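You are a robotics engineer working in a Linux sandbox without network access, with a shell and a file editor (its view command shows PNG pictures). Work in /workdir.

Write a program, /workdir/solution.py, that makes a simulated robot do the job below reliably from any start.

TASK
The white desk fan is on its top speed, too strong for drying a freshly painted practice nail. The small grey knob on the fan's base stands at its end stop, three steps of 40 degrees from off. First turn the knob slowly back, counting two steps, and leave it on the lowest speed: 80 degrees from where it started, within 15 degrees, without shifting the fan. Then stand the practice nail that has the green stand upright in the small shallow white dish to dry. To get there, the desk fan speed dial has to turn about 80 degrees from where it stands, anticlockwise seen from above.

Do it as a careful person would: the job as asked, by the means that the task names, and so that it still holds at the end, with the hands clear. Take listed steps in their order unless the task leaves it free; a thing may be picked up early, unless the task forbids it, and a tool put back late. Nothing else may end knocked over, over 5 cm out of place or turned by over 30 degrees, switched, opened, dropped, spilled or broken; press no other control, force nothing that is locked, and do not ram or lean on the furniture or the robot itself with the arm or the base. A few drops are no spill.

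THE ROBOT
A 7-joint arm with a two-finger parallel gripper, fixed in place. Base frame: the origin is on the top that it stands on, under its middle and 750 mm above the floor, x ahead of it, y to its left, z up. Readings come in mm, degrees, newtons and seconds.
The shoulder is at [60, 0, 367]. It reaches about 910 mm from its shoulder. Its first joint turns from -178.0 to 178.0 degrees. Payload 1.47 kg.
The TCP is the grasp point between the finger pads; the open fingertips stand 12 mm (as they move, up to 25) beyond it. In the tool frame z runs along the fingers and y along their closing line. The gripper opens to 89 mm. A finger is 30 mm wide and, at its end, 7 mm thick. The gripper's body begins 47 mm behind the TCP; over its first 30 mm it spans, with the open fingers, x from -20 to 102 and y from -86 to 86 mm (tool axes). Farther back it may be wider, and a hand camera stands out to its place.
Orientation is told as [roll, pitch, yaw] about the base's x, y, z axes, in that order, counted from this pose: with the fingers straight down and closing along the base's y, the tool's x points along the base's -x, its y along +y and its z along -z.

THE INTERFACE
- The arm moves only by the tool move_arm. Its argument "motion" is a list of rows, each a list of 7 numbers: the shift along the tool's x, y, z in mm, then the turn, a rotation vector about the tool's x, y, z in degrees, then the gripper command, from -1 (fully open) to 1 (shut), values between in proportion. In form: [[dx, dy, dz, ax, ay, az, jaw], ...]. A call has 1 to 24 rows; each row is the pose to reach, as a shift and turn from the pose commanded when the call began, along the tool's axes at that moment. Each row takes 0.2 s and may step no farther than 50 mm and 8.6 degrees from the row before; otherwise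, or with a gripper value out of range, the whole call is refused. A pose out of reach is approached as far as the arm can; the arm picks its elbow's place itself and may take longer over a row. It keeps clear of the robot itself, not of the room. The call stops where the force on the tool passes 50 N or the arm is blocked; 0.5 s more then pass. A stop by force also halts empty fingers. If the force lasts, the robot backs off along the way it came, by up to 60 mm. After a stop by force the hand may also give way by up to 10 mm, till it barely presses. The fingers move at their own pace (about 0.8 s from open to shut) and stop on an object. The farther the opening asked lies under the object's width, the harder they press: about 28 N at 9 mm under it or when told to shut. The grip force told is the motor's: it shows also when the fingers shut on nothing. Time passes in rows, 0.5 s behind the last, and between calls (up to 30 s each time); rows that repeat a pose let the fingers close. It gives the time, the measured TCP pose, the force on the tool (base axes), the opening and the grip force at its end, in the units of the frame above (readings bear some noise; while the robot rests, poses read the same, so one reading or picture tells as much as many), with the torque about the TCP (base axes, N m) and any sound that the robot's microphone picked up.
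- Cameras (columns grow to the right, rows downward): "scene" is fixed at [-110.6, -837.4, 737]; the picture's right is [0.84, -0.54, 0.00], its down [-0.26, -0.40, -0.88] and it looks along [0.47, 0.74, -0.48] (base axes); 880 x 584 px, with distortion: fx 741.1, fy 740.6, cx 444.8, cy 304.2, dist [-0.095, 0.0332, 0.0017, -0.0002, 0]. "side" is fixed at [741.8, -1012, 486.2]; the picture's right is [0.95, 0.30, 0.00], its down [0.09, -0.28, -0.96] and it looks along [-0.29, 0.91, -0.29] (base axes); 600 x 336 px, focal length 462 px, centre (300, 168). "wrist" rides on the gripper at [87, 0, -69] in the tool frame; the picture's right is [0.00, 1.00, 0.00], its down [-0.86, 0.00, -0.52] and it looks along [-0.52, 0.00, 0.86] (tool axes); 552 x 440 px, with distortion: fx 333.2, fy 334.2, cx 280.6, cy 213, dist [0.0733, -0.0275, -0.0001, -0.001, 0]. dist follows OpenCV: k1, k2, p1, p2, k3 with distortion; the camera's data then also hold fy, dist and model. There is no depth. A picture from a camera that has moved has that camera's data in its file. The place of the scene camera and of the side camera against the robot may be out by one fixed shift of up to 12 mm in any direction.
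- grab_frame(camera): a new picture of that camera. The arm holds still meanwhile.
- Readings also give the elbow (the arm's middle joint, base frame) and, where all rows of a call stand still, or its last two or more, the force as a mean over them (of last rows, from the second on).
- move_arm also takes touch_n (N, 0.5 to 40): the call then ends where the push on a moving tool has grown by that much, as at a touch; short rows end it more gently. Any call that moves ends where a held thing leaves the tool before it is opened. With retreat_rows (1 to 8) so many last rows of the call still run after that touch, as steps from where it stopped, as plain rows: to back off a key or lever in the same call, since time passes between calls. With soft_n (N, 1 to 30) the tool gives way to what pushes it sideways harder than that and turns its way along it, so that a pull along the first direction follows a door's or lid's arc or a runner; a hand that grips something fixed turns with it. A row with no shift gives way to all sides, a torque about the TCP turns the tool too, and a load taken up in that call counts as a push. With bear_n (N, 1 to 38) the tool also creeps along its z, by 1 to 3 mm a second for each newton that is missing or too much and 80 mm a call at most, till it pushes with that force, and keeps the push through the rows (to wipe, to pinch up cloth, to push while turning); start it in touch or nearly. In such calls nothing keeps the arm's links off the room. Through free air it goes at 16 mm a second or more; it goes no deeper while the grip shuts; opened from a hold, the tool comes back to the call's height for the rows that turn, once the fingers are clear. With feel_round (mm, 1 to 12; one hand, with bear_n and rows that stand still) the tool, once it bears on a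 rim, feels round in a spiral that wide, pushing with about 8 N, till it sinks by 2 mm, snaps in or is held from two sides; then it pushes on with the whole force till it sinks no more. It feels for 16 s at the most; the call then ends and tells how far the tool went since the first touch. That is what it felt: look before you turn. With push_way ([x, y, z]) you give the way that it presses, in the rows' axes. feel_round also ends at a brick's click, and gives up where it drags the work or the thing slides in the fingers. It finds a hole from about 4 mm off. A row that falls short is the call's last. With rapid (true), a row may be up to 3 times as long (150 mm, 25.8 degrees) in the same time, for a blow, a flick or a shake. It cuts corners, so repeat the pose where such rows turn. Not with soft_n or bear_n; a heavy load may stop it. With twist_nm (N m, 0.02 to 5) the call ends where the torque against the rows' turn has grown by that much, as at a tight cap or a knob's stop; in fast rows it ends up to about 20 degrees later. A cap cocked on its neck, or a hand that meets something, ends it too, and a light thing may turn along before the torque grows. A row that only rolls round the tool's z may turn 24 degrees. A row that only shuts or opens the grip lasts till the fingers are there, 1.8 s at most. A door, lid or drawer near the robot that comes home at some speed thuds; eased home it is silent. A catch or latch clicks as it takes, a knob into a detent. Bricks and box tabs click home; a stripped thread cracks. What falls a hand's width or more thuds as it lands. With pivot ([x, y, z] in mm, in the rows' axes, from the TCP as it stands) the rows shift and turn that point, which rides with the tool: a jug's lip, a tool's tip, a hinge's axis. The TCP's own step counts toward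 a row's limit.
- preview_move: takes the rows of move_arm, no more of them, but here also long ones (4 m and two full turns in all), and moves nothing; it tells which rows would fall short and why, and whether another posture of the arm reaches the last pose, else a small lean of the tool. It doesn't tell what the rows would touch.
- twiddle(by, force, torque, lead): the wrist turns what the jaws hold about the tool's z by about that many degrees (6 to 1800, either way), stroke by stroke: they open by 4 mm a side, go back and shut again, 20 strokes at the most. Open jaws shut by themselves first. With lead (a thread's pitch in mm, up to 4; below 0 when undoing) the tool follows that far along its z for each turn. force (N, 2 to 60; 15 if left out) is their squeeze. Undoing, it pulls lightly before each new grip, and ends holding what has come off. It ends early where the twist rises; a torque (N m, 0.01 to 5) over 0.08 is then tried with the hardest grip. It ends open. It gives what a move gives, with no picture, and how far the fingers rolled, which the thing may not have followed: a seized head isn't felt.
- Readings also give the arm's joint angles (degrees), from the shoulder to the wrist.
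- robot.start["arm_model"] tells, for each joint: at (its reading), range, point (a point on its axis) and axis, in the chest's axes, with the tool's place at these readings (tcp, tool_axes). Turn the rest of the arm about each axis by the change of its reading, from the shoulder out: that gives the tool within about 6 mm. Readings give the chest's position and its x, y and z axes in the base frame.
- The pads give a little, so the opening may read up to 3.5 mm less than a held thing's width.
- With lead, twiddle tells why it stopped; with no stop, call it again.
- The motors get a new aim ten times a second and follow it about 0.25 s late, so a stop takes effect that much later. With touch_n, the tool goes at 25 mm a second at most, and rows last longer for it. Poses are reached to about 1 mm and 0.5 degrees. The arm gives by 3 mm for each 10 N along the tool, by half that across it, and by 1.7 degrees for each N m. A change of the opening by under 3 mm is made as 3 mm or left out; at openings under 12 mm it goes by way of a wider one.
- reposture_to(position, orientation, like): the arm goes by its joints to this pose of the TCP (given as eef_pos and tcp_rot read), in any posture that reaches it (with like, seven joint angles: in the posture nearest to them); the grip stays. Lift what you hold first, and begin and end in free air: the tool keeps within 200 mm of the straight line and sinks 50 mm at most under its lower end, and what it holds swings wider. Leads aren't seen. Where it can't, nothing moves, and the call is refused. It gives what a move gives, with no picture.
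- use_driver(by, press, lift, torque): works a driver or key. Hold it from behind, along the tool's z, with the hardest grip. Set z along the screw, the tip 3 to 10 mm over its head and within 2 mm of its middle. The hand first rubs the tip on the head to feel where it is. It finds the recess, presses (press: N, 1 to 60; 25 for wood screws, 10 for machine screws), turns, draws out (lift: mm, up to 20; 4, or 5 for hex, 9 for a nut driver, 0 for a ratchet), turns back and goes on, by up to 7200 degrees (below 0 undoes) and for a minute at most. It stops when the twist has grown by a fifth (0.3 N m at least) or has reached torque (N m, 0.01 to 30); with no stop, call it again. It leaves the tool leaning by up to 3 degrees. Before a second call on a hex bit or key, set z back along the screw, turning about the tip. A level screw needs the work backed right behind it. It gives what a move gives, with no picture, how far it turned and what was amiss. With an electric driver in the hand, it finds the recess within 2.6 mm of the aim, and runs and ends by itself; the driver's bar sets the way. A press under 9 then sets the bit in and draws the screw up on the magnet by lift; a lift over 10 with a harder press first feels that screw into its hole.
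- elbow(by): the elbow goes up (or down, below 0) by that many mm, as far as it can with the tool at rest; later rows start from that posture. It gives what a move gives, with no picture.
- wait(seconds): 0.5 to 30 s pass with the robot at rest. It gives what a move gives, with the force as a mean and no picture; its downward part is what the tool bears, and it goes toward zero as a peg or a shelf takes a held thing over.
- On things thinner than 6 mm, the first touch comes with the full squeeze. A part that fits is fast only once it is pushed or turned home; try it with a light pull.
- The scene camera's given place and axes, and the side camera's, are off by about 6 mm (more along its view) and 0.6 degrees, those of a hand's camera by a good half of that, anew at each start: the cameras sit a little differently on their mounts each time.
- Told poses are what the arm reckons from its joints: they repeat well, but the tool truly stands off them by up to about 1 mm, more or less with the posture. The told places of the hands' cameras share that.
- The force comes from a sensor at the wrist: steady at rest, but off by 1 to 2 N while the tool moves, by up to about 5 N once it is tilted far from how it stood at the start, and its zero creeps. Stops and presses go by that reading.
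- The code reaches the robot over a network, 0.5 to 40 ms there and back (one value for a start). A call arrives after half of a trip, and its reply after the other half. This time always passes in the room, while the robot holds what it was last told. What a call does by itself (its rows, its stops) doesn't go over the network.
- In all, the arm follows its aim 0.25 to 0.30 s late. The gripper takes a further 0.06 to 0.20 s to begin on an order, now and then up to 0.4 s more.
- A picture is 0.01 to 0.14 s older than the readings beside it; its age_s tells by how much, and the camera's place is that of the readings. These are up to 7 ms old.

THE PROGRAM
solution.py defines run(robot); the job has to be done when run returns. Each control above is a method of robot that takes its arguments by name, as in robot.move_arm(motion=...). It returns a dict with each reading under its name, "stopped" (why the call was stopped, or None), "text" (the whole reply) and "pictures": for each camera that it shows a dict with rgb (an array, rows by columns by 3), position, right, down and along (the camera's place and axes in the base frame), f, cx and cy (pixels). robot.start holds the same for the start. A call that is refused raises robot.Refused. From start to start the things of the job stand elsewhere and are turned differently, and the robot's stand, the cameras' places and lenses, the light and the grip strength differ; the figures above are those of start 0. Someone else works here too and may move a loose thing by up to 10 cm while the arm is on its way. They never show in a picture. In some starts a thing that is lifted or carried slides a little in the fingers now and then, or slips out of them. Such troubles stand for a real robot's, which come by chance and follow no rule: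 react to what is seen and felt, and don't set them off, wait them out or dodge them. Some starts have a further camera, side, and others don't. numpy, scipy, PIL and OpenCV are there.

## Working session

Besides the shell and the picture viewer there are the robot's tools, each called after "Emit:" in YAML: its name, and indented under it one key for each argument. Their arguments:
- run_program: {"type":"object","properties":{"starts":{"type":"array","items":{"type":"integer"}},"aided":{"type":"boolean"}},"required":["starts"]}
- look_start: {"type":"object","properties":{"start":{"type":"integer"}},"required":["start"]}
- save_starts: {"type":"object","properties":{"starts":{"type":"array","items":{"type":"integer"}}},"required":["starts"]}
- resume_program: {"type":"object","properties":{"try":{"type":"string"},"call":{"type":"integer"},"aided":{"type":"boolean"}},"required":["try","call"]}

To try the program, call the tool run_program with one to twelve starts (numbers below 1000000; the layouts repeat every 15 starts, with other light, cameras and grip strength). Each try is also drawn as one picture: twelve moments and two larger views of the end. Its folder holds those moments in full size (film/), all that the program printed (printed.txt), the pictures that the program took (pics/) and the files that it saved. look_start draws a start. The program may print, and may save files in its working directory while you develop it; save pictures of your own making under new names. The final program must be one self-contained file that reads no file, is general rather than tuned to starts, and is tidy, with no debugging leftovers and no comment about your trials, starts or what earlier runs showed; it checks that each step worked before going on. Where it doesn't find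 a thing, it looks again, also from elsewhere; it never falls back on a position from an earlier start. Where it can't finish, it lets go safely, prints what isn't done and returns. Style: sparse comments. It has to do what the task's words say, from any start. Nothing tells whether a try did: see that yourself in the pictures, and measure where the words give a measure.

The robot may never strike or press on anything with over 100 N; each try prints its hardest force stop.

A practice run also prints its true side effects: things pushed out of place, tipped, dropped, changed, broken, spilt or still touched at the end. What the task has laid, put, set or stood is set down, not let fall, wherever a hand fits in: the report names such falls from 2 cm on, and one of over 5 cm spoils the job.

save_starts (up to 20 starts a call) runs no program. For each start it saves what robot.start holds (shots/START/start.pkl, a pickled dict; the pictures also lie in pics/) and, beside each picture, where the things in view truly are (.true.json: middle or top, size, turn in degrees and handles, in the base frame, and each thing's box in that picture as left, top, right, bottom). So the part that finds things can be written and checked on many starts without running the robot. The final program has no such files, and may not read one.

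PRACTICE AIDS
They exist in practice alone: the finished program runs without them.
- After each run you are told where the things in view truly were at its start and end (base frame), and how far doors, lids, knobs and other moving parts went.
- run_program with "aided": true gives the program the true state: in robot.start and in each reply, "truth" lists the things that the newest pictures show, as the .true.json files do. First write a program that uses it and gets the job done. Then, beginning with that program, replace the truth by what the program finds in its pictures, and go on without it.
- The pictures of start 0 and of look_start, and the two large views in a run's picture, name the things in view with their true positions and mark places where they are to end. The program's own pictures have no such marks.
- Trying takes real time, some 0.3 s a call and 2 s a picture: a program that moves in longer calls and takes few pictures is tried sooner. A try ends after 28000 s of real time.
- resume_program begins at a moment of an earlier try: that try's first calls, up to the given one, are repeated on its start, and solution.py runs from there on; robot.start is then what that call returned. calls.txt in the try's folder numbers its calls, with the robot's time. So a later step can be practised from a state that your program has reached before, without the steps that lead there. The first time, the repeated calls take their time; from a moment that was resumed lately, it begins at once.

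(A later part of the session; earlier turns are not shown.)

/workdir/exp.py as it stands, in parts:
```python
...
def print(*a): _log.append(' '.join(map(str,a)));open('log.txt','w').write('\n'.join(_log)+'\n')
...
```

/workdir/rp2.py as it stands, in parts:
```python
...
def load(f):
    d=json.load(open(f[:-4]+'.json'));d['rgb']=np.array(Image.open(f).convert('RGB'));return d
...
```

Emit:
run_program:
  starts: [82,83,84,85,86,87,88,89,90,91,92,93]

```text
start 82: the program ran to its end; ended at 116 s after 79 calls; force stops 0; side effects: none; picture: runs/019_start82/film.png
truly, at the start (base frame, mm): desk fan speed dial middle [685.0, 303.0, 48.0], turned to 120.0 degrees (shut 0.0, open 120.0); practice nail on a green stand middle [370.0, 105.0, 16.0], turned 125.0 degrees; trinket dish middle [301.0, -23.0, 12.0], turned -99.0 degrees; blue gel pot lid middle [399.0, 265.0, 19.0], turned 14.0 degrees; blue gel pot middle [399.0, 265.0, 11.0], turned 14.0 degrees; practice nail on a black stand middle [325.0, 182.0, 16.0], turned 90.0 degrees; pink gel pot lid middle [337.0, 273.0, 19.0], turned 2.0 degrees; pink gel pot middle [337.0, 273.0, 11.0], turned 2.0 degrees; kettle switch middle [467.0, 338.0, 38.0], turned to 0.0 degrees (shut 0.0, open 14.0); practice nail on a white stand middle [270.0, 182.0, 16.0], turned 90.0 degrees; red gel pot lid middle [275.0, 265.0, 19.0], turned -10.0 degrees; kettle lid middle [415.0, 436.0, 215.0], turned to -0.0 degrees (shut 0.0, open 82.0); red gel pot middle [275.0, 265.0, 11.0], turned -10.0 degrees; kettle middle [443.0, 435.0, 114.0], turned 0.0 degrees; blue case clasp button middle [194.0, 208.0, 8.0], slid to -0.0 (shut 0.0, open 2.0); blue set large nail clipper lever middle [176.0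, 197.0, 7.0], turned to -0.0 degrees (shut 0.0, open 174.0)
truly, at the end (base frame, mm): desk fan speed dial middle [685.0, 302.0, 48.0], turned to 40.0 degrees (shut 0.0, open 120.0); practice nail on a green stand middle [300.0, -23.0, 24.0], turned 120.0 degrees; trinket dish middle [301.0, -23.0, 12.0], turned -99.0 degrees; practice nail on a black stand middle [325.0, 182.0, 16.0], turned 90.0 degrees; practice nail on a white stand middle [270.0, 182.0, 16.0], turned 90.0 degrees; blue set large nail clipper jaw middle [176.0, 196.0, 6.0], turned to -0.0 degrees (shut 0.0, open 2.0); blue set large nail clipper lever middle [176.0, 197.0, 7.0], turned to -0.0 degrees (shut 0.0, open 174.0); blue case clasp button middle [194.0, 208.0, 8.0], slid to -0.0 (shut 0.0, open 2.0); manicure case middle [162.0, 206.0, 5.0], turned 93.0 degrees; red gel pot lid middle [275.0, 265.0, 19.0], turned -10.0 degrees; red gel pot middle [275.0, 265.0, 11.0], turned -10.0 degrees; pink gel pot lid middle [337.0, 273.0, 19.0], turned 2.0 degrees; nail file middle [115.0, 193.0, 7.0], turned 93.0 degrees; blue gel pot lid middle [399.0, 265.0, 19.0], turned 14.0 degrees; pink gel pot middle [337.0, 273.0, 11.0], turned 2.0 degrees; blue gel pot middle [399.0, 265.0, 11.0], turned 14.0 degrees
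truly, parts that move: desk fan speed dial turns from 0 (shut) to 120 (open) degrees: 120 at the start, 39.9 to 120 on the way, 40 at the end; kettle switch turns from 0 (shut) to 14 (open) degrees: 0 at the start, 0 to 0 on the way, 0 at the end; kettle lid turns from 0 (shut) to 82 (open) degrees: -0 at the start, -0 to -0 on the way, -0 at the end; blue case clasp button slides from 0 (shut) to 2 (open) mm: -0 at the start, -0 to -0 on the way, -0 at the end; blue set large nail clipper lever turns from 0 (shut) to 174 (open) degrees: -0 at the start, -0 to -0 on the way, -0 at the end; desk fan vanes turns from 0 (shut) to 180 (open) degrees: 33295.4 at the start, 33295.4 to 277086 on the way, 277086 at the end; sixty second key slides from 0 (shut) to 2 (open) mm: -0 at the start, -0 to -0 on the way, -0 at the end; blue set large clipper elastic slides from 0 (shut) to 6 (open) mm: 2.4 at the start, 2.4 to 2.4 on the way, 2.4 at the end
Done: the fan is on its lowest speed and the green nail stands in the dish.

start 83: the program ran to its end; ended at 132 s after 95 calls; force stops 0; side effects: none; picture: runs/019_start83/film.png
truly, at the start (base frame, mm): desk fan speed dial middle [635.0, 303.0, 48.0], turned to 120.0 degrees (shut 0.0, open 120.0); practice nail on a green stand middle [376.0, 162.0, 16.0], turned -35.0 degrees; trinket dish middle [554.0, 114.0, 12.0], turned 76.0 degrees
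truly, at the end (base frame, mm): desk fan speed dial middle [635.0, 302.0, 48.0], turned to 39.7 degrees (shut 0.0, open 120.0); practice nail on a green stand middle [555.0, 113.0, 24.0], turned -34.0 degrees; trinket dish middle [554.0, 114.0, 12.0], turned 76.0 degrees; desk fan vanes middle [651.0, 324.0, 266.0], turned to 211720.6 degrees (shut 0.0, open 180.0); desk fan middle [671.0, 361.0, 201.0], turned -30.0 degrees; kettle switch middle [417.0, 338.0, 38.0], turned to 0.0 degrees (shut 0.0, open 14.0); blue gel pot lid middle [349.0, 265.0, 19.0], turned 14.0 degrees; blue gel pot middle [349.0, 265.0, 11.0], turned 14.0 degrees; practice nail on a black stand middle [275.0, 182.0, 16.0], turned 90.0 degrees; pink gel pot lid middle [287.0, 273.0, 19.0], turned 2.0 degrees; pink gel pot middle [287.0, 273.0, 11.0], turned 2.0 degrees; kettle middle [393.0, 435.0, 114.0], turned 0.0 degrees; practice nail on a white stand middle [220.0, 182.0, 16.0], turned 90.0 degrees; kettle lid middle [365.0, 436.0, 215.0], turned to -0.0 degrees (shut 0.0, open 82.0); red gel pot lid middle [225.0, 265.0, 19.0], turned -10.0 degrees; red gel pot middle [225.0, 265.0, 11.0], turned -10.0 degrees
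truly, parts that move: desk fan speed dial turns from 0 (shut) to 120 (open) degrees: 120 at the start, 39.7 to 120 on the way, 39.7 at the end; desk fan vanes turns from 0 (shut) to 180 (open) degrees: 34265.1 at the start, 34265.1 to 211721 on the way, 211721 at the end; kettle switch turns from 0 (shut) to 14 (open) degrees: 0 at the start, 0 to 0 on the way, 0 at the end; kettle lid turns from 0 (shut) to 82 (open) degrees: -0 at the start, -0 to -0 on the way, -0 at the end; blue case clasp button slides from 0 (shut) to 2 (open) mm: -0 at the start, -0 to -0 on the way, -0 at the end; blue set large clipper elastic slides from 0 (shut) to 6 (open) mm: 2.4 at the start, 2.4 to 2.4 on the way, 2.4 at the end; blue set large nail clipper lever turns from 0 (shut) to 174 (open) degrees: -0 at the start, -0 to -0 on the way, -0 at the end; blue set large nail clipper jaw turns from 0 (shut) to 2 (open) degrees: -0 at the start, -0 to -0 on the way, -0 at the end
Looking for the nail again: the green stand is no longer where it was
Done: the fan is on its lowest speed and the green nail stands in the dish.

start 84: the program ran to its end; ended at 113 s after 78 calls; force stops 0; side effects: none; picture: runs/019_start84/film.png
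truly, at the start (base frame, mm): desk fan speed dial middle [685.0, 303.0, 48.0], turned to 120.0 degrees (shut 0.0, open 120.0); practice nail on a green stand middle [405.0, 82.0, 16.0], turned -41.0 degrees; trinket dish middle [619.0, 77.0, 12.0], turned 55.0 degrees; practice nail on a black stand middle [325.0, 182.0, 16.0], turned 90.0 degrees
truly, at the end (base frame, mm): desk fan speed dial middle [685.0, 303.0, 48.0], turned to 39.3 degrees (shut 0.0, open 120.0); practice nail on a green stand middle [620.0, 76.0, 24.0], turned -34.0 degrees; trinket dish middle [619.0, 77.0, 12.0], turned 55.0 degrees; desk fan vanes middle [701.0, 324.0, 266.0], turned to 211433.0 degrees (shut 0.0, open 180.0); desk fan middle [721.0, 361.0, 201.0], turned -30.0 degrees; blue gel pot lid middle [399.0, 265.0, 19.0], turned 14.0 degrees; kettle switch middle [467.0, 338.0, 38.0], turned to 0.0 degrees (shut 0.0, open 14.0); blue gel pot middle [399.0, 265.0, 11.0], turned 14.0 degrees; practice nail on a black stand middle [325.0, 182.0, 16.0], turned 90.0 degrees; pink gel pot lid middle [337.0, 273.0, 19.0], turned 2.0 degrees; pink gel pot middle [337.0, 273.0, 11.0], turned 2.0 degrees; practice nail on a white stand middle [270.0, 182.0, 16.0], turned 90.0 degrees; kettle middle [443.0, 435.0, 114.0], turned 0.0 degrees; red gel pot lid middle [275.0, 265.0, 19.0], turned -10.0 degrees; kettle lid middle [415.0, 436.0, 215.0], turned to -0.0 degrees (shut 0.0, open 82.0); red gel pot middle [275.0, 265.0, 11.0], turned -10.0 degrees
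truly, parts that move: desk fan speed dial turns from 0 (shut) to 120 (open) degrees: 120 at the start, 39.2 to 120 on the way, 39.3 at the end; desk fan vanes turns from 0 (shut) to 180 (open) degrees: 33379.7 at the start, 33379.7 to 211433 on the way, 211433 at the end; kettle switch turns from 0 (shut) to 14 (open) degrees: 0 at the start, 0 to 0 on the way, 0 at the end; kettle lid turns from 0 (shut) to 82 (open) degrees: -0 at the start, -0 to -0 on the way, -0 at the end; blue case clasp button slides from 0 (shut) to 2 (open) mm: -0 at the start, -0 to -0 on the way, -0 at the end; blue set large clipper elastic slides from 0 (shut) to 6 (open) mm: 2.4 at the start, 2.4 to 2.4 on the way, 2.4 at the end; blue set large nail clipper jaw turns from 0 (shut) to 2 (open) degrees: -0 at the start, -0 to -0 on the way, -0 at the end; blue set large nail clipper lever turns from 0 (shut) to 174 (open) degrees: -0 at the start, -0 to -0 on the way, -0 at the end
Done: the fan is on its lowest speed and the green nail stands in the dish.

start 85: the program ran to its end; ended at 117 s after 79 calls; force stops 0; side effects: none; picture: runs/019_start85/film.png
truly, at the start (base frame, mm): desk fan speed dial middle [635.0, 303.0, 48.0], turned to 120.0 degrees (shut 0.0, open 120.0); practice nail on a green stand middle [384.0, 136.0, 16.0], turned 143.0 degrees; trinket dish middle [399.0, -7.0, 12.0], turned 12.0 degrees; desk fan vanes middle [651.0, 324.0, 266.0], turned to 26548.6 degrees (shut 0.0, open 180.0); kettle lid middle [365.0, 436.0, 215.0], turned to -0.0 degrees (shut 0.0, open 82.0); kettle switch middle [417.0, 338.0, 38.0], turned to 0.0 degrees (shut 0.0, open 14.0); desk fan middle [671.0, 361.0, 201.0], turned -30.0 degrees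; blue gel pot lid middle [349.0, 265.0, 19.0], turned 14.0 degrees; kettle middle [393.0, 435.0, 114.0], turned 0.0 degrees; blue gel pot middle [349.0, 265.0, 11.0], turned 14.0 degrees; pink gel pot lid middle [287.0, 273.0, 19.0], turned 2.0 degrees; pink gel pot middle [287.0, 273.0, 11.0], turned 2.0 degrees; practice nail on a black stand middle [275.0, 182.0, 16.0], turned 90.0 degrees; kettle base middle [362.0, 435.0, 12.0], turned 0.0 degrees; red gel pot lid middle [225.0, 265.0, 19.0], turned -10.0 degrees; red gel pot middle [225.0, 265.0, 11.0], turned -10.0 degrees
truly, at the end (base frame, mm): desk fan speed dial middle [635.0, 302.0, 48.0], turned to 40.2 degrees (shut 0.0, open 120.0); practice nail on a green stand middle [400.0, -7.0, 24.0], turned 142.0 degrees; trinket dish middle [399.0, -7.0, 12.0], turned 12.0 degrees; practice nail on a black stand middle [275.0, 182.0, 16.0], turned 90.0 degrees; practice nail on a white stand middle [220.0, 182.0, 16.0], turned 90.0 degrees; blue gel pot lid middle [349.0, 265.0, 19.0], turned 14.0 degrees; blue gel pot middle [349.0, 265.0, 11.0], turned 14.0 degrees; pink gel pot lid middle [287.0, 273.0, 19.0], turned 2.0 degrees; pink gel pot middle [287.0, 273.0, 11.0], turned 2.0 degrees; red gel pot lid middle [225.0, 265.0, 19.0], turned -10.0 degrees; red gel pot middle [225.0, 265.0, 11.0], turned -10.0 degrees; kettle switch middle [417.0, 338.0, 38.0], turned to 0.0 degrees (shut 0.0, open 14.0); blue case clasp button middle [144.0, 208.0, 8.0], slid to -0.0 (shut 0.0, open 2.0); blue set large clipper elastic middle [126.0, 192.0, 6.0], slid to 2.4 (shut 0.0, open 6.0); blue set large nail clipper jaw middle [126.0, 196.0, 6.0], turned to -0.0 degrees (shut 0.0, open 2.0); blue set large nail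 clipper lever middle [126.0, 197.0, 7.0], turned to -0.0 degrees (shut 0.0, open 174.0)
truly, parts that move: desk fan speed dial turns from 0 (shut) to 120 (open) degrees: 120 at the start, 40.1 to 120 on the way, 40.2 at the end; desk fan vanes turns from 0 (shut) to 180 (open) degrees: 26548.6 at the start, 26548.6 to 382823 on the way, 382823 at the end; kettle lid turns from 0 (shut) to 82 (open) degrees: -0 at the start, -0 to -0 on the way, -0 at the end; kettle switch turns from 0 (shut) to 14 (open) degrees: 0 at the start, 0 to 0 on the way, 0 at the end; blue case clasp button slides from 0 (shut) to 2 (open) mm: -0 at the start, -0 to -0 on the way, -0 at the end; blue set large clipper elastic slides from 0 (shut) to 6 (open) mm: 2.4 at the start, 2.4 to 2.4 on the way, 2.4 at the end; blue set large nail clipper jaw turns from 0 (shut) to 2 (open) degrees: -0 at the start, -0 to -0 on the way, -0 at the end; blue set large nail clipper lever turns from 0 (shut) to 174 (open) degrees: -0 at the start, -0 to -0 on the way, -0 at the end
Done: the fan is on its lowest speed and the green nail stands in the dish.

start 86: the program ran to its end; ended at 113 s after 78 calls; force stops 0; side effects: none; picture: runs/019_start86/film.png
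truly, at the start (base frame, mm): desk fan speed dial middle [635.0, 303.0, 48.0], turned to 120.0 degrees (shut 0.0, open 120.0); practice nail on a green stand middle [450.0, 181.0, 16.0], turned -78.0 degrees; trinket dish middle [595.0, 23.0, 12.0], turned 119.0 degrees
truly, at the end (base frame, mm): desk fan speed dial middle [635.0, 302.0, 48.0], turned to 39.2 degrees (shut 0.0, open 120.0); practice nail on a green stand middle [598.0, 23.0, 24.0], turned -76.0 degrees; trinket dish middle [595.0, 23.0, 12.0], turned 119.0 degrees; desk fan vanes middle [651.0, 324.0, 266.0], turned to 210587.9 degrees (shut 0.0, open 180.0); desk fan middle [671.0, 361.0, 201.0], turned -30.0 degrees; blue gel pot lid middle [349.0, 265.0, 19.0], turned 14.0 degrees; blue gel pot middle [349.0, 265.0, 11.0], turned 14.0 degrees; kettle switch middle [417.0, 338.0, 38.0], turned to 0.0 degrees (shut 0.0, open 14.0); practice nail on a black stand middle [275.0, 182.0, 16.0], turned 90.0 degrees; pink gel pot lid middle [287.0, 273.0, 19.0], turned 2.0 degrees; pink gel pot middle [287.0, 273.0, 11.0], turned 2.0 degrees
truly, parts that move: desk fan speed dial turns from 0 (shut) to 120 (open) degrees: 120 at the start, 39.1 to 120 on the way, 39.2 at the end; desk fan vanes turns from 0 (shut) to 180 (open) degrees: 36331.1 at the start, 36331.1 to 210588 on the way, 210588 at the end; kettle switch turns from 0 (shut) to 14 (open) degrees: 0 at the start, 0 to 0 on the way, 0 at the end; kettle lid turns from 0 (shut) to 82 (open) degrees: -0 at the start, -0 to -0 on the way, -0 at the end; blue case clasp button slides from 0 (shut) to 2 (open) mm: -0 at the start, -0 to -0 on the way, -0 at the end
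Done: the fan is on its lowest speed and the green nail stands in the dish.

start 87: the program ran to its end; ended at 139 s after 96 calls; force stops 0; side effects: none; picture: runs/019_start87/film.png
truly, at the start (base frame, mm): desk fan speed dial middle [635.0, 303.0, 48.0], turned to 120.0 degrees (shut 0.0, open 120.0); practice nail on a green stand middle [357.0, 183.0, 16.0], turned 44.0 degrees; trinket dish middle [676.0, 12.0, 12.0], turned 38.0 degrees; pink gel pot lid middle [287.0, 273.0, 19.0], turned 2.0 degrees; kettle lid middle [365.0, 436.0, 215.0], turned to -0.0 degrees (shut 0.0, open 82.0); blue gel pot lid middle [349.0, 265.0, 19.0], turned 14.0 degrees; red gel pot lid middle [225.0, 265.0, 19.0], turned -10.0 degrees; practice nail on a black stand middle [275.0, 182.0, 16.0], turned 90.0 degrees; pink gel pot middle [287.0, 273.0, 11.0], turned 2.0 degrees; practice nail on a white stand middle [220.0, 182.0, 16.0], turned 90.0 degrees; blue gel pot middle [349.0, 265.0, 11.0], turned 14.0 degrees; red gel pot middle [225.0, 265.0, 11.0], turned -10.0 degrees; kettle switch middle [417.0, 338.0, 38.0], turned to 0.0 degrees (shut 0.0, open 14.0); blue case clasp button middle [144.0, 208.0, 8.0], slid to -0.0 (shut 0.0, open 2.0); kettle middle [393.0, 435.0, 114.0], turned 0.0 degrees; blue set large nail clipper lever middle [126.0, 197.0, 7.0], turned to -0.0 degrees (shut 0.0, open 174.0)
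truly, at the end (base frame, mm): desk fan speed dial middle [635.0, 302.0, 48.0], turned to 39.9 degrees (shut 0.0, open 120.0); practice nail on a green stand middle [680.0, 12.0, 24.0], turned 61.0 degrees; trinket dish middle [676.0, 12.0, 12.0], turned 38.0 degrees; desk fan vanes middle [651.0, 323.0, 266.0], turned to 230354.5 degrees (shut 0.0, open 180.0); desk fan middle [671.0, 361.0, 201.0], turned -30.0 degrees
truly, parts that move: desk fan speed dial turns from 0 (shut) to 120 (open) degrees: 120 at the start, 39.9 to 120 on the way, 39.9 at the end; kettle lid turns from 0 (shut) to 82 (open) degrees: -0 at the start, -0 to -0 on the way, -0 at the end; kettle switch turns from 0 (shut) to 14 (open) degrees: 0 at the start, 0 to 0 on the way, 0 at the end; blue case clasp button slides from 0 (shut) to 2 (open) mm: -0 at the start, -0 to -0 on the way, -0 at the end; blue set large nail clipper lever turns from 0 (shut) to 174 (open) degrees: -0 at the start, -0 to -0 on the way, -0 at the end; desk fan vanes turns from 0 (shut) to 180 (open) degrees: 44383.7 at the start, 44383.7 to 230354 on the way, 230354 at the end; blue set large clipper elastic slides from 0 (shut) to 6 (open) mm: 2.4 at the start, 2.4 to 2.4 on the way, 2.4 at the end; blue set large nail clipper jaw turns from 0 (shut) to 2 (open) degrees: -0 at the start, -0 to -0 on the way, -0 at the end
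Looking for the nail again: the green stand is no longer where it was
Done: the fan is on its lowest speed and the green nail stands in the dish.

start 88: the program ran to its end; ended at 3 s after 3 calls; force stops 0; side effects: none; picture: runs/019_start88/film.png
truly, at the start (base frame, mm): desk fan speed dial middle [635.0, 303.0, 48.0], turned to 120.0 degrees (shut 0.0, open 120.0); practice nail on a green stand middle [387.0, 188.0, 16.0], turned 112.0 degrees; trinket dish middle [697.0, -24.0, 12.0], turned 175.0 degrees; kettle lid middle [365.0, 436.0, 215.0], turned to -0.0 degrees (shut 0.0, open 82.0); sixty second key middle [167.0, 395.0, 88.0], slid to -0.0 (shut 0.0, open 2.0); kettle middle [393.0, 435.0, 114.0], turned 0.0 degrees; nail lamp plug middle [249.0, 638.0, 180.0], turned 0.0 degrees; kettle plug middle [320.0, 638.0, 180.0], turned 0.0 degrees; nail lamp middle [120.0, 425.0, 44.0], turned 0.0 degrees; kettle base middle [362.0, 435.0, 12.0], turned 0.0 degrees; kettle switch middle [417.0, 338.0, 38.0], turned to 0.0 degrees (shut 0.0, open 14.0); thirty second key middle [73.0, 395.0, 88.0], slid to -0.0 (shut 0.0, open 2.0); pink gel pot lid middle [287.0, 273.0, 19.0], turned 2.0 degrees; red gel pot lid middle [225.0, 265.0, 19.0], turned -10.0 degrees; pink gel pot middle [287.0, 273.0, 11.0], turned 2.0 degrees; blue gel pot lid middle [349.0, 265.0, 19.0], turned 14.0 degrees
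truly, at the end (base frame, mm): desk fan speed dial middle [635.0, 303.0, 48.0], turned to 120.0 degrees (shut 0.0, open 120.0); practice nail on a green stand middle [387.0, 188.0, 16.0], turned 112.0 degrees; trinket dish middle [697.0, -24.0, 12.0], turned 175.0 degrees; kettle lid middle [365.0, 436.0, 215.0], turned to -0.0 degrees (shut 0.0, open 82.0); sixty second key middle [167.0, 395.0, 88.0], slid to -0.0 (shut 0.0, open 2.0); kettle middle [393.0, 435.0, 114.0], turned 0.0 degrees; nail lamp plug middle [249.0, 638.0, 180.0], turned 0.0 degrees; kettle plug middle [320.0, 638.0, 180.0], turned 0.0 degrees; thirty second key middle [73.0, 395.0, 88.0], slid to -0.0 (shut 0.0, open 2.0); nail lamp middle [120.0, 425.0, 44.0], turned 0.0 degrees; kettle switch middle [417.0, 338.0, 38.0], turned to 0.0 degrees (shut 0.0, open 14.0); kettle base middle [362.0, 435.0, 12.0], turned 0.0 degrees; pink gel pot lid middle [287.0, 273.0, 19.0], turned 2.0 degrees; red gel pot lid middle [225.0, 265.0, 19.0], turned -10.0 degrees; blue gel pot lid middle [349.0, 265.0, 19.0], turned 14.0 degrees; pink gel pot middle [287.0, 273.0, 11.0], turned 2.0 degrees
truly, parts that move: desk fan speed dial turns from 0 (shut) to 120 (open) degrees: 120 at the start, 120 to 120 on the way, 120 at the end; kettle lid turns from 0 (shut) to 82 (open) degrees: -0 at the start, -0 to -0 on the way, -0 at the end; sixty second key slides from 0 (shut) to 2 (open) mm: -0 at the start, -0 to -0 on the way, -0 at the end; kettle switch turns from 0 (shut) to 14 (open) degrees: 0 at the start, 0 to 0 on the way, 0 at the end; thirty second key slides from 0 (shut) to 2 (open) mm: -0 at the start, -0 to -0 on the way, -0 at the end
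Not done: turning the fan down to its lowest speed; standing the green nail in the dish (stopped in row 2: the arm was blocked (hand on something outside); the commanded pose is now the measured one).

start 89: the program ran to its end; ended at 120 s after 80 calls; force stops 0; side effects: none; picture: runs/019_start89/film.png
truly, at the start (base frame, mm): desk fan speed dial middle [685.0, 303.0, 48.0], turned to 120.0 degrees (shut 0.0, open 120.0); practice nail on a green stand middle [461.0, 286.0, 16.0], turned 178.0 degrees; trinket dish middle [410.0, -2.0, 12.0], turned 22.0 degrees; kettle lid middle [415.0, 436.0, 215.0], turned to -0.0 degrees (shut 0.0, open 82.0); pink gel pot lid middle [337.0, 273.0, 19.0], turned 2.0 degrees; red gel pot lid middle [275.0, 265.0, 19.0], turned -10.0 degrees; blue gel pot lid middle [399.0, 265.0, 19.0], turned 14.0 degrees; pink gel pot middle [337.0, 273.0, 11.0], turned 2.0 degrees; practice nail on a black stand middle [325.0, 182.0, 16.0], turned 90.0 degrees; red gel pot middle [275.0, 265.0, 11.0], turned -10.0 degrees; sixty second key middle [217.0, 395.0, 88.0], slid to -0.0 (shut 0.0, open 2.0); practice nail on a white stand middle [270.0, 182.0, 16.0], turned 90.0 degrees; blue gel pot middle [399.0, 265.0, 11.0], turned 14.0 degrees; blue case clasp button middle [194.0, 208.0, 8.0], slid to -0.0 (shut 0.0, open 2.0); kettle switch middle [467.0, 338.0, 38.0], turned to 0.0 degrees (shut 0.0, open 14.0); blue set large nail clipper lever middle [176.0, 197.0, 7.0], turned to -0.0 degrees (shut 0.0, open 174.0)
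truly, at the end (base frame, mm): desk fan speed dial middle [685.0, 302.0, 48.0], turned to 39.6 degrees (shut 0.0, open 120.0); practice nail on a green stand middle [411.0, -3.0, 24.0], turned 178.0 degrees; trinket dish middle [410.0, -2.0, 12.0], turned 22.0 degrees; practice nail on a black stand middle [325.0, 182.0, 16.0], turned 90.0 degrees; practice nail on a white stand middle [270.0, 182.0, 16.0], turned 90.0 degrees; blue gel pot lid middle [399.0, 265.0, 19.0], turned 14.0 degrees; blue gel pot middle [399.0, 265.0, 11.0], turned 14.0 degrees; pink gel pot lid middle [337.0, 273.0, 19.0], turned 2.0 degrees; pink gel pot middle [337.0, 273.0, 11.0], turned 2.0 degrees; red gel pot lid middle [275.0, 265.0, 19.0], turned -10.0 degrees; red gel pot middle [275.0, 265.0, 11.0], turned -10.0 degrees; blue case clasp button middle [194.0, 208.0, 8.0], slid to -0.0 (shut 0.0, open 2.0); blue set large clipper elastic middle [176.0, 192.0, 6.0], slid to 2.4 (shut 0.0, open 6.0); large nail clipper middle [176.0, 190.0, 4.0], turned 93.0 degrees; blue set large nail clipper jaw middle [176.0, 196.0, 6.0], turned to -0.0 degrees (shut 0.0, open 2.0); blue set large nail clipper lever middle [176.0, 197.0, 7.0], turned to -0.0 degrees (shut 0.0, open 174.0)
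truly, parts that move: desk fan speed dial turns from 0 (shut) to 120 (open) degrees: 120 at the start, 39.6 to 120 on the way, 39.6 at the end; kettle lid turns from 0 (shut) to 82 (open) degrees: -0 at the start, -0 to -0 on the way, -0 at the end; sixty second key slides from 0 (shut) to 2 (open) mm: -0 at the start, -0 to -0 on the way, -0 at the end; blue case clasp button slides from 0 (shut) to 2 (open) mm: -0 at the start, -0 to -0 on the way, -0 at the end; kettle switch turns from 0 (shut) to 14 (open) degrees: 0 at the start, 0 to 0 on the way, 0 at the end; blue set large nail clipper lever turns from 0 (shut) to 174 (open) degrees: -0 at the start, -0 to -0 on the way, -0 at the end; desk fan vanes turns from 0 (shut) to 180 (open) degrees: 44552.3 at the start, 44552.3 to 232353 on the way, 232353 at the end; blue set large clipper elastic slides from 0 (shut) to 6 (open) mm: 2.4 at the start, 2.4 to 2.4 on the way, 2.4 at the end
Done: the fan is on its lowest speed and the green nail stands in the dish.

start 90: the program ran to its end; ended at 132 s after 95 calls; force stops 0; side effects: none; picture: runs/019_start90/film.png
truly, at the start (base frame, mm): desk fan speed dial middle [635.0, 303.0, 48.0], turned to 120.0 degrees (shut 0.0, open 120.0); practice nail on a green stand middle [376.0, 122.0, 16.0], turned -36.0 degrees; trinket dish middle [443.0, -28.0, 12.0], turned 47.0 degrees
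truly, at the end (base frame, mm): desk fan speed dial middle [635.0, 303.0, 48.0], turned to 39.7 degrees (shut 0.0, open 120.0); practice nail on a green stand middle [444.0, -34.0, 24.0], turned -93.0 degrees; trinket dish middle [444.0, -28.0, 12.0], turned 47.0 degrees; practice nail on a black stand middle [275.0, 182.0, 16.0], turned 90.0 degrees; blue gel pot lid middle [349.0, 265.0, 19.0], turned 14.0 degrees; blue gel pot middle [349.0, 265.0, 11.0], turned 14.0 degrees; practice nail on a white stand middle [220.0, 182.0, 16.0], turned 90.0 degrees; pink gel pot lid middle [287.0, 273.0, 19.0], turned 2.0 degrees; pink gel pot middle [287.0, 273.0, 11.0], turned 2.0 degrees; kettle switch middle [417.0, 338.0, 38.0], turned to 0.0 degrees (shut 0.0, open 14.0); red gel pot lid middle [225.0, 265.0, 19.0], turned -10.0 degrees; red gel pot middle [225.0, 265.0, 11.0], turned -10.0 degrees; desk fan vanes middle [651.0, 324.0, 266.0], turned to 209793.9 degrees (shut 0.0, open 180.0); blue case clasp button middle [144.0, 208.0, 8.0], slid to -0.0 (shut 0.0, open 2.0)
truly, parts that move: desk fan speed dial turns from 0 (shut) to 120 (open) degrees: 120 at the start, 39.7 to 120 on the way, 39.7 at the end; desk fan vanes turns from 0 (shut) to 180 (open) degrees: 35445.7 at the start, 35445.7 to 209794 on the way, 209794 at the end; kettle switch turns from 0 (shut) to 14 (open) degrees: 0 at the start, 0 to 0 on the way, 0 at the end; kettle lid turns from 0 (shut) to 82 (open) degrees: -0 at the start, -0 to -0 on the way, -0 at the end; blue case clasp button slides from 0 (shut) to 2 (open) mm: -0 at the start, -0 to -0 on the way, -0 at the end; blue set large clipper elastic slides from 0 (shut) to 6 (open) mm: 2.4 at the start, 2.4 to 2.4 on the way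, 2.4 at the end; blue set large nail clipper jaw turns from 0 (shut) to 2 (open) degrees: -0 at the start, -0 to -0 on the way, -0 at the end; blue set large nail clipper lever turns from 0 (shut) to 174 (open) degrees: -0 at the start, -0 to -0 on the way, -0 at the end
Looking for the nail again: the green stand is no longer where it was
Done: the fan is on its lowest speed and the green nail stands in the dish.

start 91: the program ran to its end; ended at 143 s after 99 calls; force stops 0; side effects: none; picture: runs/019_start91/film.png
truly, at the start (base frame, mm): desk fan speed dial middle [585.0, 303.0, 48.0], turned to 120.0 degrees (shut 0.0, open 120.0); practice nail on a green stand middle [357.0, 201.0, 16.0], turned 138.0 degrees; trinket dish middle [315.0, 88.0, 12.0], turned 177.0 degrees; desk fan vanes middle [601.0, 324.0, 266.0], turned to 26422.1 degrees (shut 0.0, open 180.0); desk fan middle [621.0, 361.0, 201.0], turned -30.0 degrees; blue gel pot lid middle [299.0, 265.0, 19.0], turned 14.0 degrees; kettle switch middle [367.0, 338.0, 38.0], turned to 0.0 degrees (shut 0.0, open 14.0); blue gel pot middle [299.0, 265.0, 11.0], turned 14.0 degrees; practice nail on a black stand middle [225.0, 182.0, 16.0], turned 90.0 degrees; pink gel pot lid middle [237.0, 273.0, 19.0], turned 2.0 degrees; pink gel pot middle [237.0, 273.0, 11.0], turned 2.0 degrees; practice nail on a white stand middle [170.0, 182.0, 16.0], turned 90.0 degrees; kettle lid middle [315.0, 436.0, 215.0], turned to -0.0 degrees (shut 0.0, open 82.0)
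truly, at the end (base frame, mm): desk fan speed dial middle [585.0, 302.0, 48.0], turned to 40.0 degrees (shut 0.0, open 120.0); practice nail on a green stand middle [315.0, 88.0, 24.0], turned 158.0 degrees; trinket dish middle [315.0, 88.0, 12.0], turned 177.0 degrees; practice nail on a black stand middle [225.0, 182.0, 16.0], turned 90.0 degrees; blue gel pot lid middle [299.0, 265.0, 19.0], turned 14.0 degrees; practice nail on a white stand middle [170.0, 182.0, 16.0], turned 90.0 degrees; blue gel pot middle [299.0, 265.0, 11.0], turned 14.0 degrees; pink gel pot lid middle [237.0, 273.0, 19.0], turned 2.0 degrees; pink gel pot middle [237.0, 273.0, 11.0], turned 2.0 degrees; red gel pot lid middle [175.0, 265.0, 19.0], turned -10.0 degrees; red gel pot middle [175.0, 265.0, 11.0], turned -10.0 degrees; kettle switch middle [367.0, 338.0, 38.0], turned to 0.0 degrees (shut 0.0, open 14.0); blue case clasp button middle [94.0, 208.0, 8.0], slid to -0.0 (shut 0.0, open 2.0); large nail clipper middle [76.0, 190.0, 4.0], turned 93.0 degrees; blue set large nail clipper jaw middle [76.0, 196.0, 6.0], turned to -0.0 degrees (shut 0.0, open 2.0); manicure case middle [62.0, 206.0, 5.0], turned 93.0 degrees
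truly, parts that move: desk fan speed dial turns from 0 (shut) to 120 (open) degrees: 120 at the start, 39.9 to 120 on the way, 40 at the end; desk fan vanes turns from 0 (shut) to 180 (open) degrees: 26422.1 at the start, 26422.1 to 225684 on the way, 225684 at the end; kettle switch turns from 0 (shut) to 14 (open) degrees: 0 at the start, 0 to 0 on the way, 0 at the end; kettle lid turns from 0 (shut) to 82 (open) degrees: -0 at the start, -0 to -0 on the way, -0 at the end; blue case clasp button slides from 0 (shut) to 2 (open) mm: -0 at the start, -0 to -0 on the way, -0 at the end; blue set large clipper elastic slides from 0 (shut) to 6 (open) mm: 2.4 at the start, 2.4 to 2.4 on the way, 2.4 at the end; blue set large nail clipper lever turns from 0 (shut) to 174 (open) degrees: -0 at the start, -0 to -0 on the way, -0 at the end; blue set large nail clipper jaw turns from 0 (shut) to 2 (open) degrees: -0 at the start, -0 to -0 on the way, -0 at the end
Looking for the nail again: the green stand is no longer where it was
Done: the fan is on its lowest speed and the green nail stands in the dish.

start 92: the program ran to its end; ended at 148 s after 99 calls; force stops 0; side effects: none; picture: runs/019_start92/film.png
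truly, at the start (base frame, mm): desk fan speed dial middle [685.0, 303.0, 48.0], turned to 120.0 degrees (shut 0.0, open 120.0); practice nail on a green stand middle [452.0, 185.0, 16.0], turned -139.0 degrees; trinket dish middle [706.0, -74.0, 12.0], turned 3.0 degrees; practice nail on a black stand middle [325.0, 182.0, 16.0], turned 90.0 degrees; practice nail on a white stand middle [270.0, 182.0, 16.0], turned 90.0 degrees
truly, at the end (base frame, mm): desk fan speed dial middle [685.0, 302.0, 48.0], turned to 39.7 degrees (shut 0.0, open 120.0); practice nail on a green stand middle [710.0, -69.0, 24.0], turned -171.0 degrees; trinket dish middle [706.0, -74.0, 12.0], turned 2.0 degrees; desk fan vanes middle [701.0, 324.0, 266.0], turned to 214050.3 degrees (shut 0.0, open 180.0)
truly, parts that move: desk fan speed dial turns from 0 (shut) to 120 (open) degrees: 120 at the start, 39.7 to 120 on the way, 39.7 at the end; desk fan vanes turns from 0 (shut) to 180 (open) degrees: 33464 at the start, 33464 to 214050 on the way, 214050 at the end; kettle switch turns from 0 (shut) to 14 (open) degrees: 0 at the start, 0 to 0 on the way, 0 at the end; kettle lid turns from 0 (shut) to 82 (open) degrees: -0 at the start, -0 to -0 on the way, -0 at the end; blue case clasp button slides from 0 (shut) to 2 (open) mm: -0 at the start, -0 to -0 on the way, -0 at the end; blue set large clipper elastic slides from 0 (shut) to 6 (open) mm: 2.4 at the start, 2.4 to 2.4 on the way, 2.4 at the end; blue set large nail clipper lever turns from 0 (shut) to 174 (open) degrees: -0 at the start, -0 to -0 on the way, -0 at the end; sixty second key slides from 0 (shut) to 2 (open) mm: -0 at the start, -0 to -0 on the way, -0 at the end
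Looking for the nail again: stopped in row 24: the held thing left the tool; the commanded pose is now the measured one
Done: the fan is on its lowest speed and the green nail stands in the dish.

start 93: the program ran to its end; ended at 113 s after 78 calls; force stops 0; side effects: none; picture: runs/019_start93/film.png
truly, at the start (base frame, mm): desk fan speed dial middle [585.0, 303.0, 48.0], turned to 120.0 degrees (shut 0.0, open 120.0); practice nail on a green stand middle [248.0, 112.0, 16.0], turned 8.0 degrees; trinket dish middle [515.0, -47.0, 12.0], turned 170.0 degrees; desk fan vanes middle [601.0, 324.0, 266.0], turned to 26801.6 degrees (shut 0.0, open 180.0)
truly, at the end (base frame, mm): desk fan speed dial middle [585.0, 302.0, 48.0], turned to 39.7 degrees (shut 0.0, open 120.0); practice nail on a green stand middle [517.0, -47.0, 24.0], turned 3.0 degrees; trinket dish middle [515.0, -47.0, 12.0], turned 170.0 degrees; desk fan vanes middle [601.0, 324.0, 266.0], turned to 208388.2 degrees (shut 0.0, open 180.0); practice nail on a black stand middle [225.0, 182.0, 16.0], turned 90.0 degrees; blue gel pot lid middle [299.0, 265.0, 19.0], turned 14.0 degrees; blue gel pot middle [299.0, 265.0, 11.0], turned 14.0 degrees; desk fan middle [621.0, 361.0, 201.0], turned -30.0 degrees; kettle switch middle [367.0, 338.0, 38.0], turned to 0.0 degrees (shut 0.0, open 14.0)
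truly, parts that move: desk fan speed dial turns from 0 (shut) to 120 (open) degrees: 120 at the start, 39.6 to 120 on the way, 39.7 at the end; desk fan vanes turns from 0 (shut) to 180 (open) degrees: 26801.6 at the start, 26801.6 to 208388 on the way, 208388 at the end; kettle switch turns from 0 (shut) to 14 (open) degrees: 0 at the start, 0 to 0 on the way, 0 at the end; kettle lid turns from 0 (shut) to 82 (open) degrees: -0 at the start, -0 to -0 on the way, -0 at the end; blue case clasp button slides from 0 (shut) to 2 (open) mm: -0 at the start, -0 to -0 on the way, -0 at the end; blue set large clipper elastic slides from 0 (shut) to 6 (open) mm: 2.4 at the start, 2.4 to 2.4 on the way, 2.4 at the end; blue set large nail clipper jaw turns from 0 (shut) to 2 (open) degrees: -0 at the start, -0 to -0 on the way, -0 at the end; blue set large nail clipper lever turns from 0 (shut) to 174 (open) degrees: -0 at the start, -0 to -0 on the way, -0 at the end
Done: the fan is on its lowest speed and the green nail stands in the dish.
```

```bash
cd /workdir; cat runs/019_start88/calls.txt; ls runs/019_start88/film runs/019_start88/pics; cat runs/019_start88/pics/000_wrist.json
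```

```text
1 1.4 s move_arm
2 2.3 s move_arm
3 3.0 s move_arm
runs/019_start88/film:
00_0s.png
01_0s.png
02_0s.png
03_0s.png
04_0s.png
05_0s.png
06_3s.png
07_3s.png
08_3s.png
09_3s.png
10_3s.png
11_3s.png

runs/019_start88/pics:
000_scene.json
000_scene.png
000_side.json
000_side.png
000_wrist.json
000_wrist.png
{"position": [192.6, 412.9, 311.5], "right": [-0.0009, 1.0, -0.0003], "down": [0.856, 0.0009, 0.517], "along": [0.517, 0.0003, -0.856], "f": 333.2, "cx": 280.6, "cy": 213.0, "fy": 334.2, "dist": [0.0733, -0.0275, -0.0001, -0.001, 0], "model": "radial", "age_s": 0.026}
```

View /workdir/runs/019_start88/film.png

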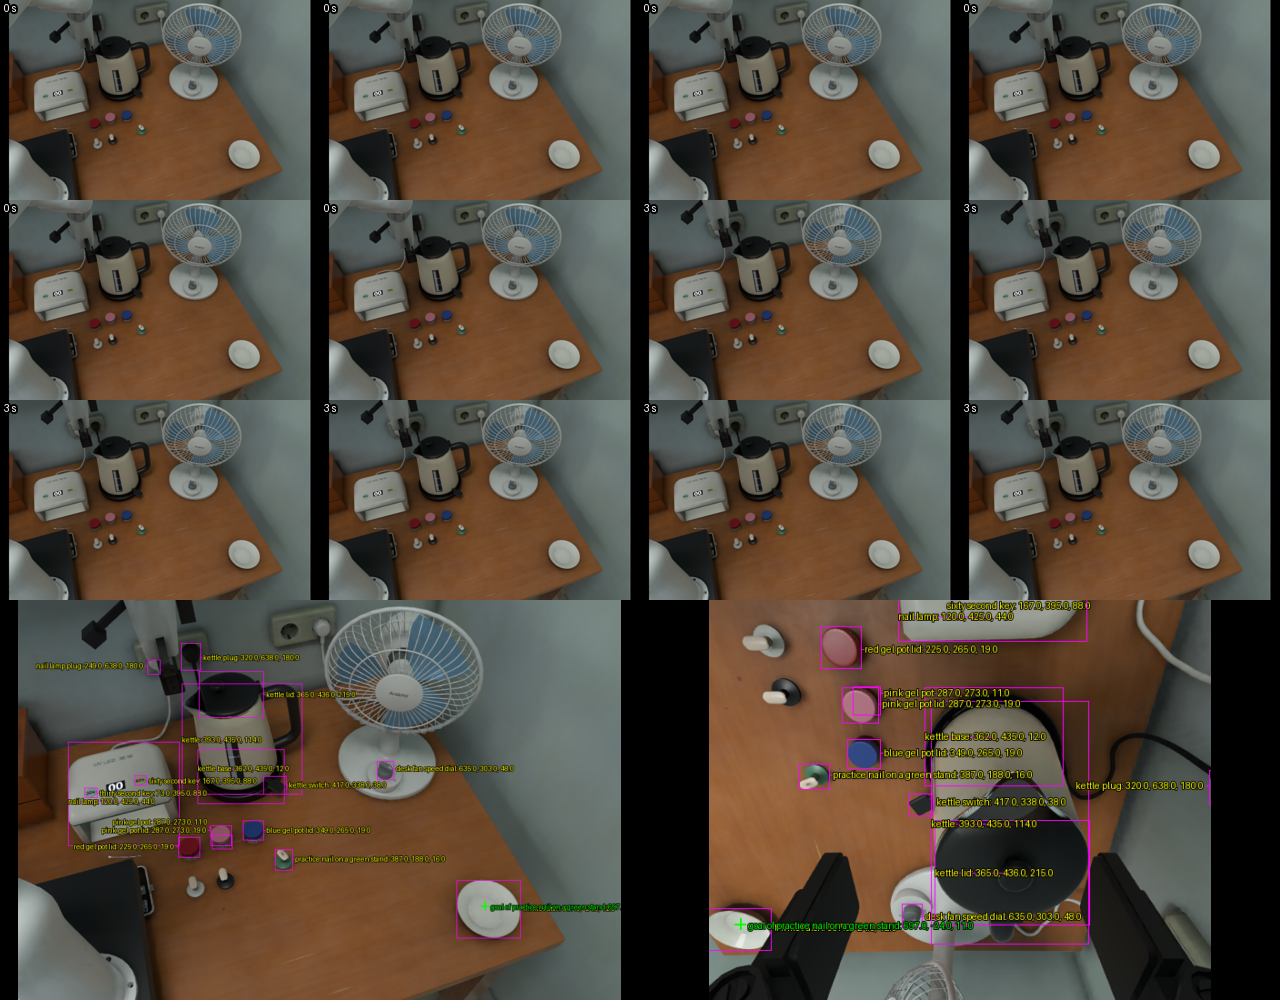

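Emit:
save_starts:
  starts: [88]

```text
shots/88: start.pkl, pics/000_scene.true.json, pics/000_wrist.true.json, pics/000_side.true.json
```

```bash
cd /workdir; python - <<'E'
import pickle
from PIL import Image
s=pickle.load(open('shots/88/start.pkl','rb'));print(s['text'][:600])
a=Image.open('runs/019_start88/pics/000_side.png');b=Image.open('runs/019_start88/film/11_3s.png');c=Image.open('runs/019_start88/pics/000_scene.png');print(a.size,b.size,c.size)
W=Image.new('RGB',(1400,1300));W.paste(a.resize((a.width*2,a.height*2)),(0,0));W.paste(b,(0,700));W.save('pics/a.png')
E
cat > solution.py <<'E'
def run(robot):
    print(robot.start['text'][:1200])
E
```

```text
t: 0.0
eef_pos: [279.7, 413.5, 241.5]
tcp_rot: [0.0, 0.0, 0.0]
ft_force: [0.0, 0.0, 0.0]
moment: [0.0, 0.0, 0.0]
width: 88.7
gripper_force: 0.1
joint angles: [55.0, 5.9, 7.1, 124.9, -1.0, 49.3, -117.3]
elbow: [102.0, 71.1, 653.1]
chest position: [0.2, -0.1, 367.1]
chest axes: [[1.0, 0.0, 0.0], [0.0, 1.0, 0.0], [0.0, 0.0, 1.0]]
(600, 336) (640, 400) (880, 584)
```

View /workdir/pics/a.png

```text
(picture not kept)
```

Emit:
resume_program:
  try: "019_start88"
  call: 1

```text
start 88: the program ran to its end; ended at 1 s after 0 calls; force stops 0; side effects: none; picture: runs/021_start88/film.png
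truly, at the start (base frame, mm): desk fan speed dial middle [635.0, 303.0, 48.0], turned to 120.0 degrees (shut 0.0, open 120.0); practice nail on a green stand middle [387.0, 188.0, 16.0], turned 112.0 degrees; trinket dish middle [697.0, -24.0, 12.0], turned 175.0 degrees; kettle lid middle [365.0, 436.0, 215.0], turned to -0.0 degrees (shut 0.0, open 82.0); sixty second key middle [167.0, 395.0, 88.0], slid to -0.0 (shut 0.0, open 2.0); kettle middle [393.0, 435.0, 114.0], turned 0.0 degrees; nail lamp plug middle [249.0, 638.0, 180.0], turned 0.0 degrees; kettle plug middle [320.0, 638.0, 180.0], turned 0.0 degrees; nail lamp middle [120.0, 425.0, 44.0], turned 0.0 degrees; kettle base middle [362.0, 435.0, 12.0], turned 0.0 degrees; kettle switch middle [417.0, 338.0, 38.0], turned to 0.0 degrees (shut 0.0, open 14.0); thirty second key middle [73.0, 395.0, 88.0], slid to -0.0 (shut 0.0, open 2.0); pink gel pot lid middle [287.0, 273.0, 19.0], turned 2.0 degrees; red gel pot lid middle [225.0, 265.0, 19.0], turned -10.0 degrees; pink gel pot middle [287.0, 273.0, 11.0], turned 2.0 degrees; blue gel pot lid middle [349.0, 265.0, 19.0], turned 14.0 degrees
truly, at the end (base frame, mm): desk fan speed dial middle [635.0, 303.0, 48.0], turned to 120.0 degrees (shut 0.0, open 120.0); practice nail on a green stand middle [387.0, 188.0, 16.0], turned 112.0 degrees; trinket dish middle [697.0, -24.0, 12.0], turned 175.0 degrees; kettle lid middle [365.0, 436.0, 215.0], turned to -0.0 degrees (shut 0.0, open 82.0); sixty second key middle [167.0, 395.0, 88.0], slid to -0.0 (shut 0.0, open 2.0); nail lamp plug middle [249.0, 638.0, 180.0], turned 0.0 degrees; kettle middle [393.0, 435.0, 114.0], turned 0.0 degrees; kettle plug middle [320.0, 638.0, 180.0], turned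 0.0 degrees; nail lamp middle [120.0, 425.0, 44.0], turned 0.0 degrees; thirty second key middle [73.0, 395.0, 88.0], slid to -0.0 (shut 0.0, open 2.0); kettle switch middle [417.0, 338.0, 38.0], turned to 0.0 degrees (shut 0.0, open 14.0); kettle base middle [362.0, 435.0, 12.0], turned 0.0 degrees; pink gel pot lid middle [287.0, 273.0, 19.0], turned 2.0 degrees; red gel pot lid middle [225.0, 265.0, 19.0], turned -10.0 degrees; blue gel pot lid middle [349.0, 265.0, 19.0], turned 14.0 degrees; pink gel pot middle [287.0, 273.0, 11.0], turned 2.0 degrees
truly, parts that move: desk fan speed dial turns from 0 (shut) to 120 (open) degrees: 120 at the start, 120 to 120 on the way, 120 at the end; kettle lid turns from 0 (shut) to 82 (open) degrees: -0 at the start, -0 to -0 on the way, -0 at the end; sixty second key slides from 0 (shut) to 2 (open) mm: -0 at the start, -0 to -0 on the way, -0 at the end; kettle switch turns from 0 (shut) to 14 (open) degrees: 0 at the start, 0 to 0 on the way, 0 at the end; thirty second key slides from 0 (shut) to 2 (open) mm: -0 at the start, -0 to -0 on the way, -0 at the end
t: 1.4
eef_pos: [278.5, 411.6, 317.4]
tcp_rot: [-0.4, 0.2, 0.0]
ft_force: [-0.1, 0.0, -0.2]
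moment: [0.0, -0.02, 0.0]
width: 88.7
gripper_force: 0.1
joint angles: [54.3, 0.2, 7.8, 118.2, 0.0, 62.0, -118.0]
elbow: [85.0, 46.9, 659.9]
joints allow a turn about the tool's z of: [290.0, -50.0]
the wrist leant on something, up to 15 N
chest position: [0.2, -0.1, 367.1]
chest axes: [[1.0, 0.0, 0.0], [0.0, 1.0, 0.0], [0.0, 0.0, 1.0]]
```

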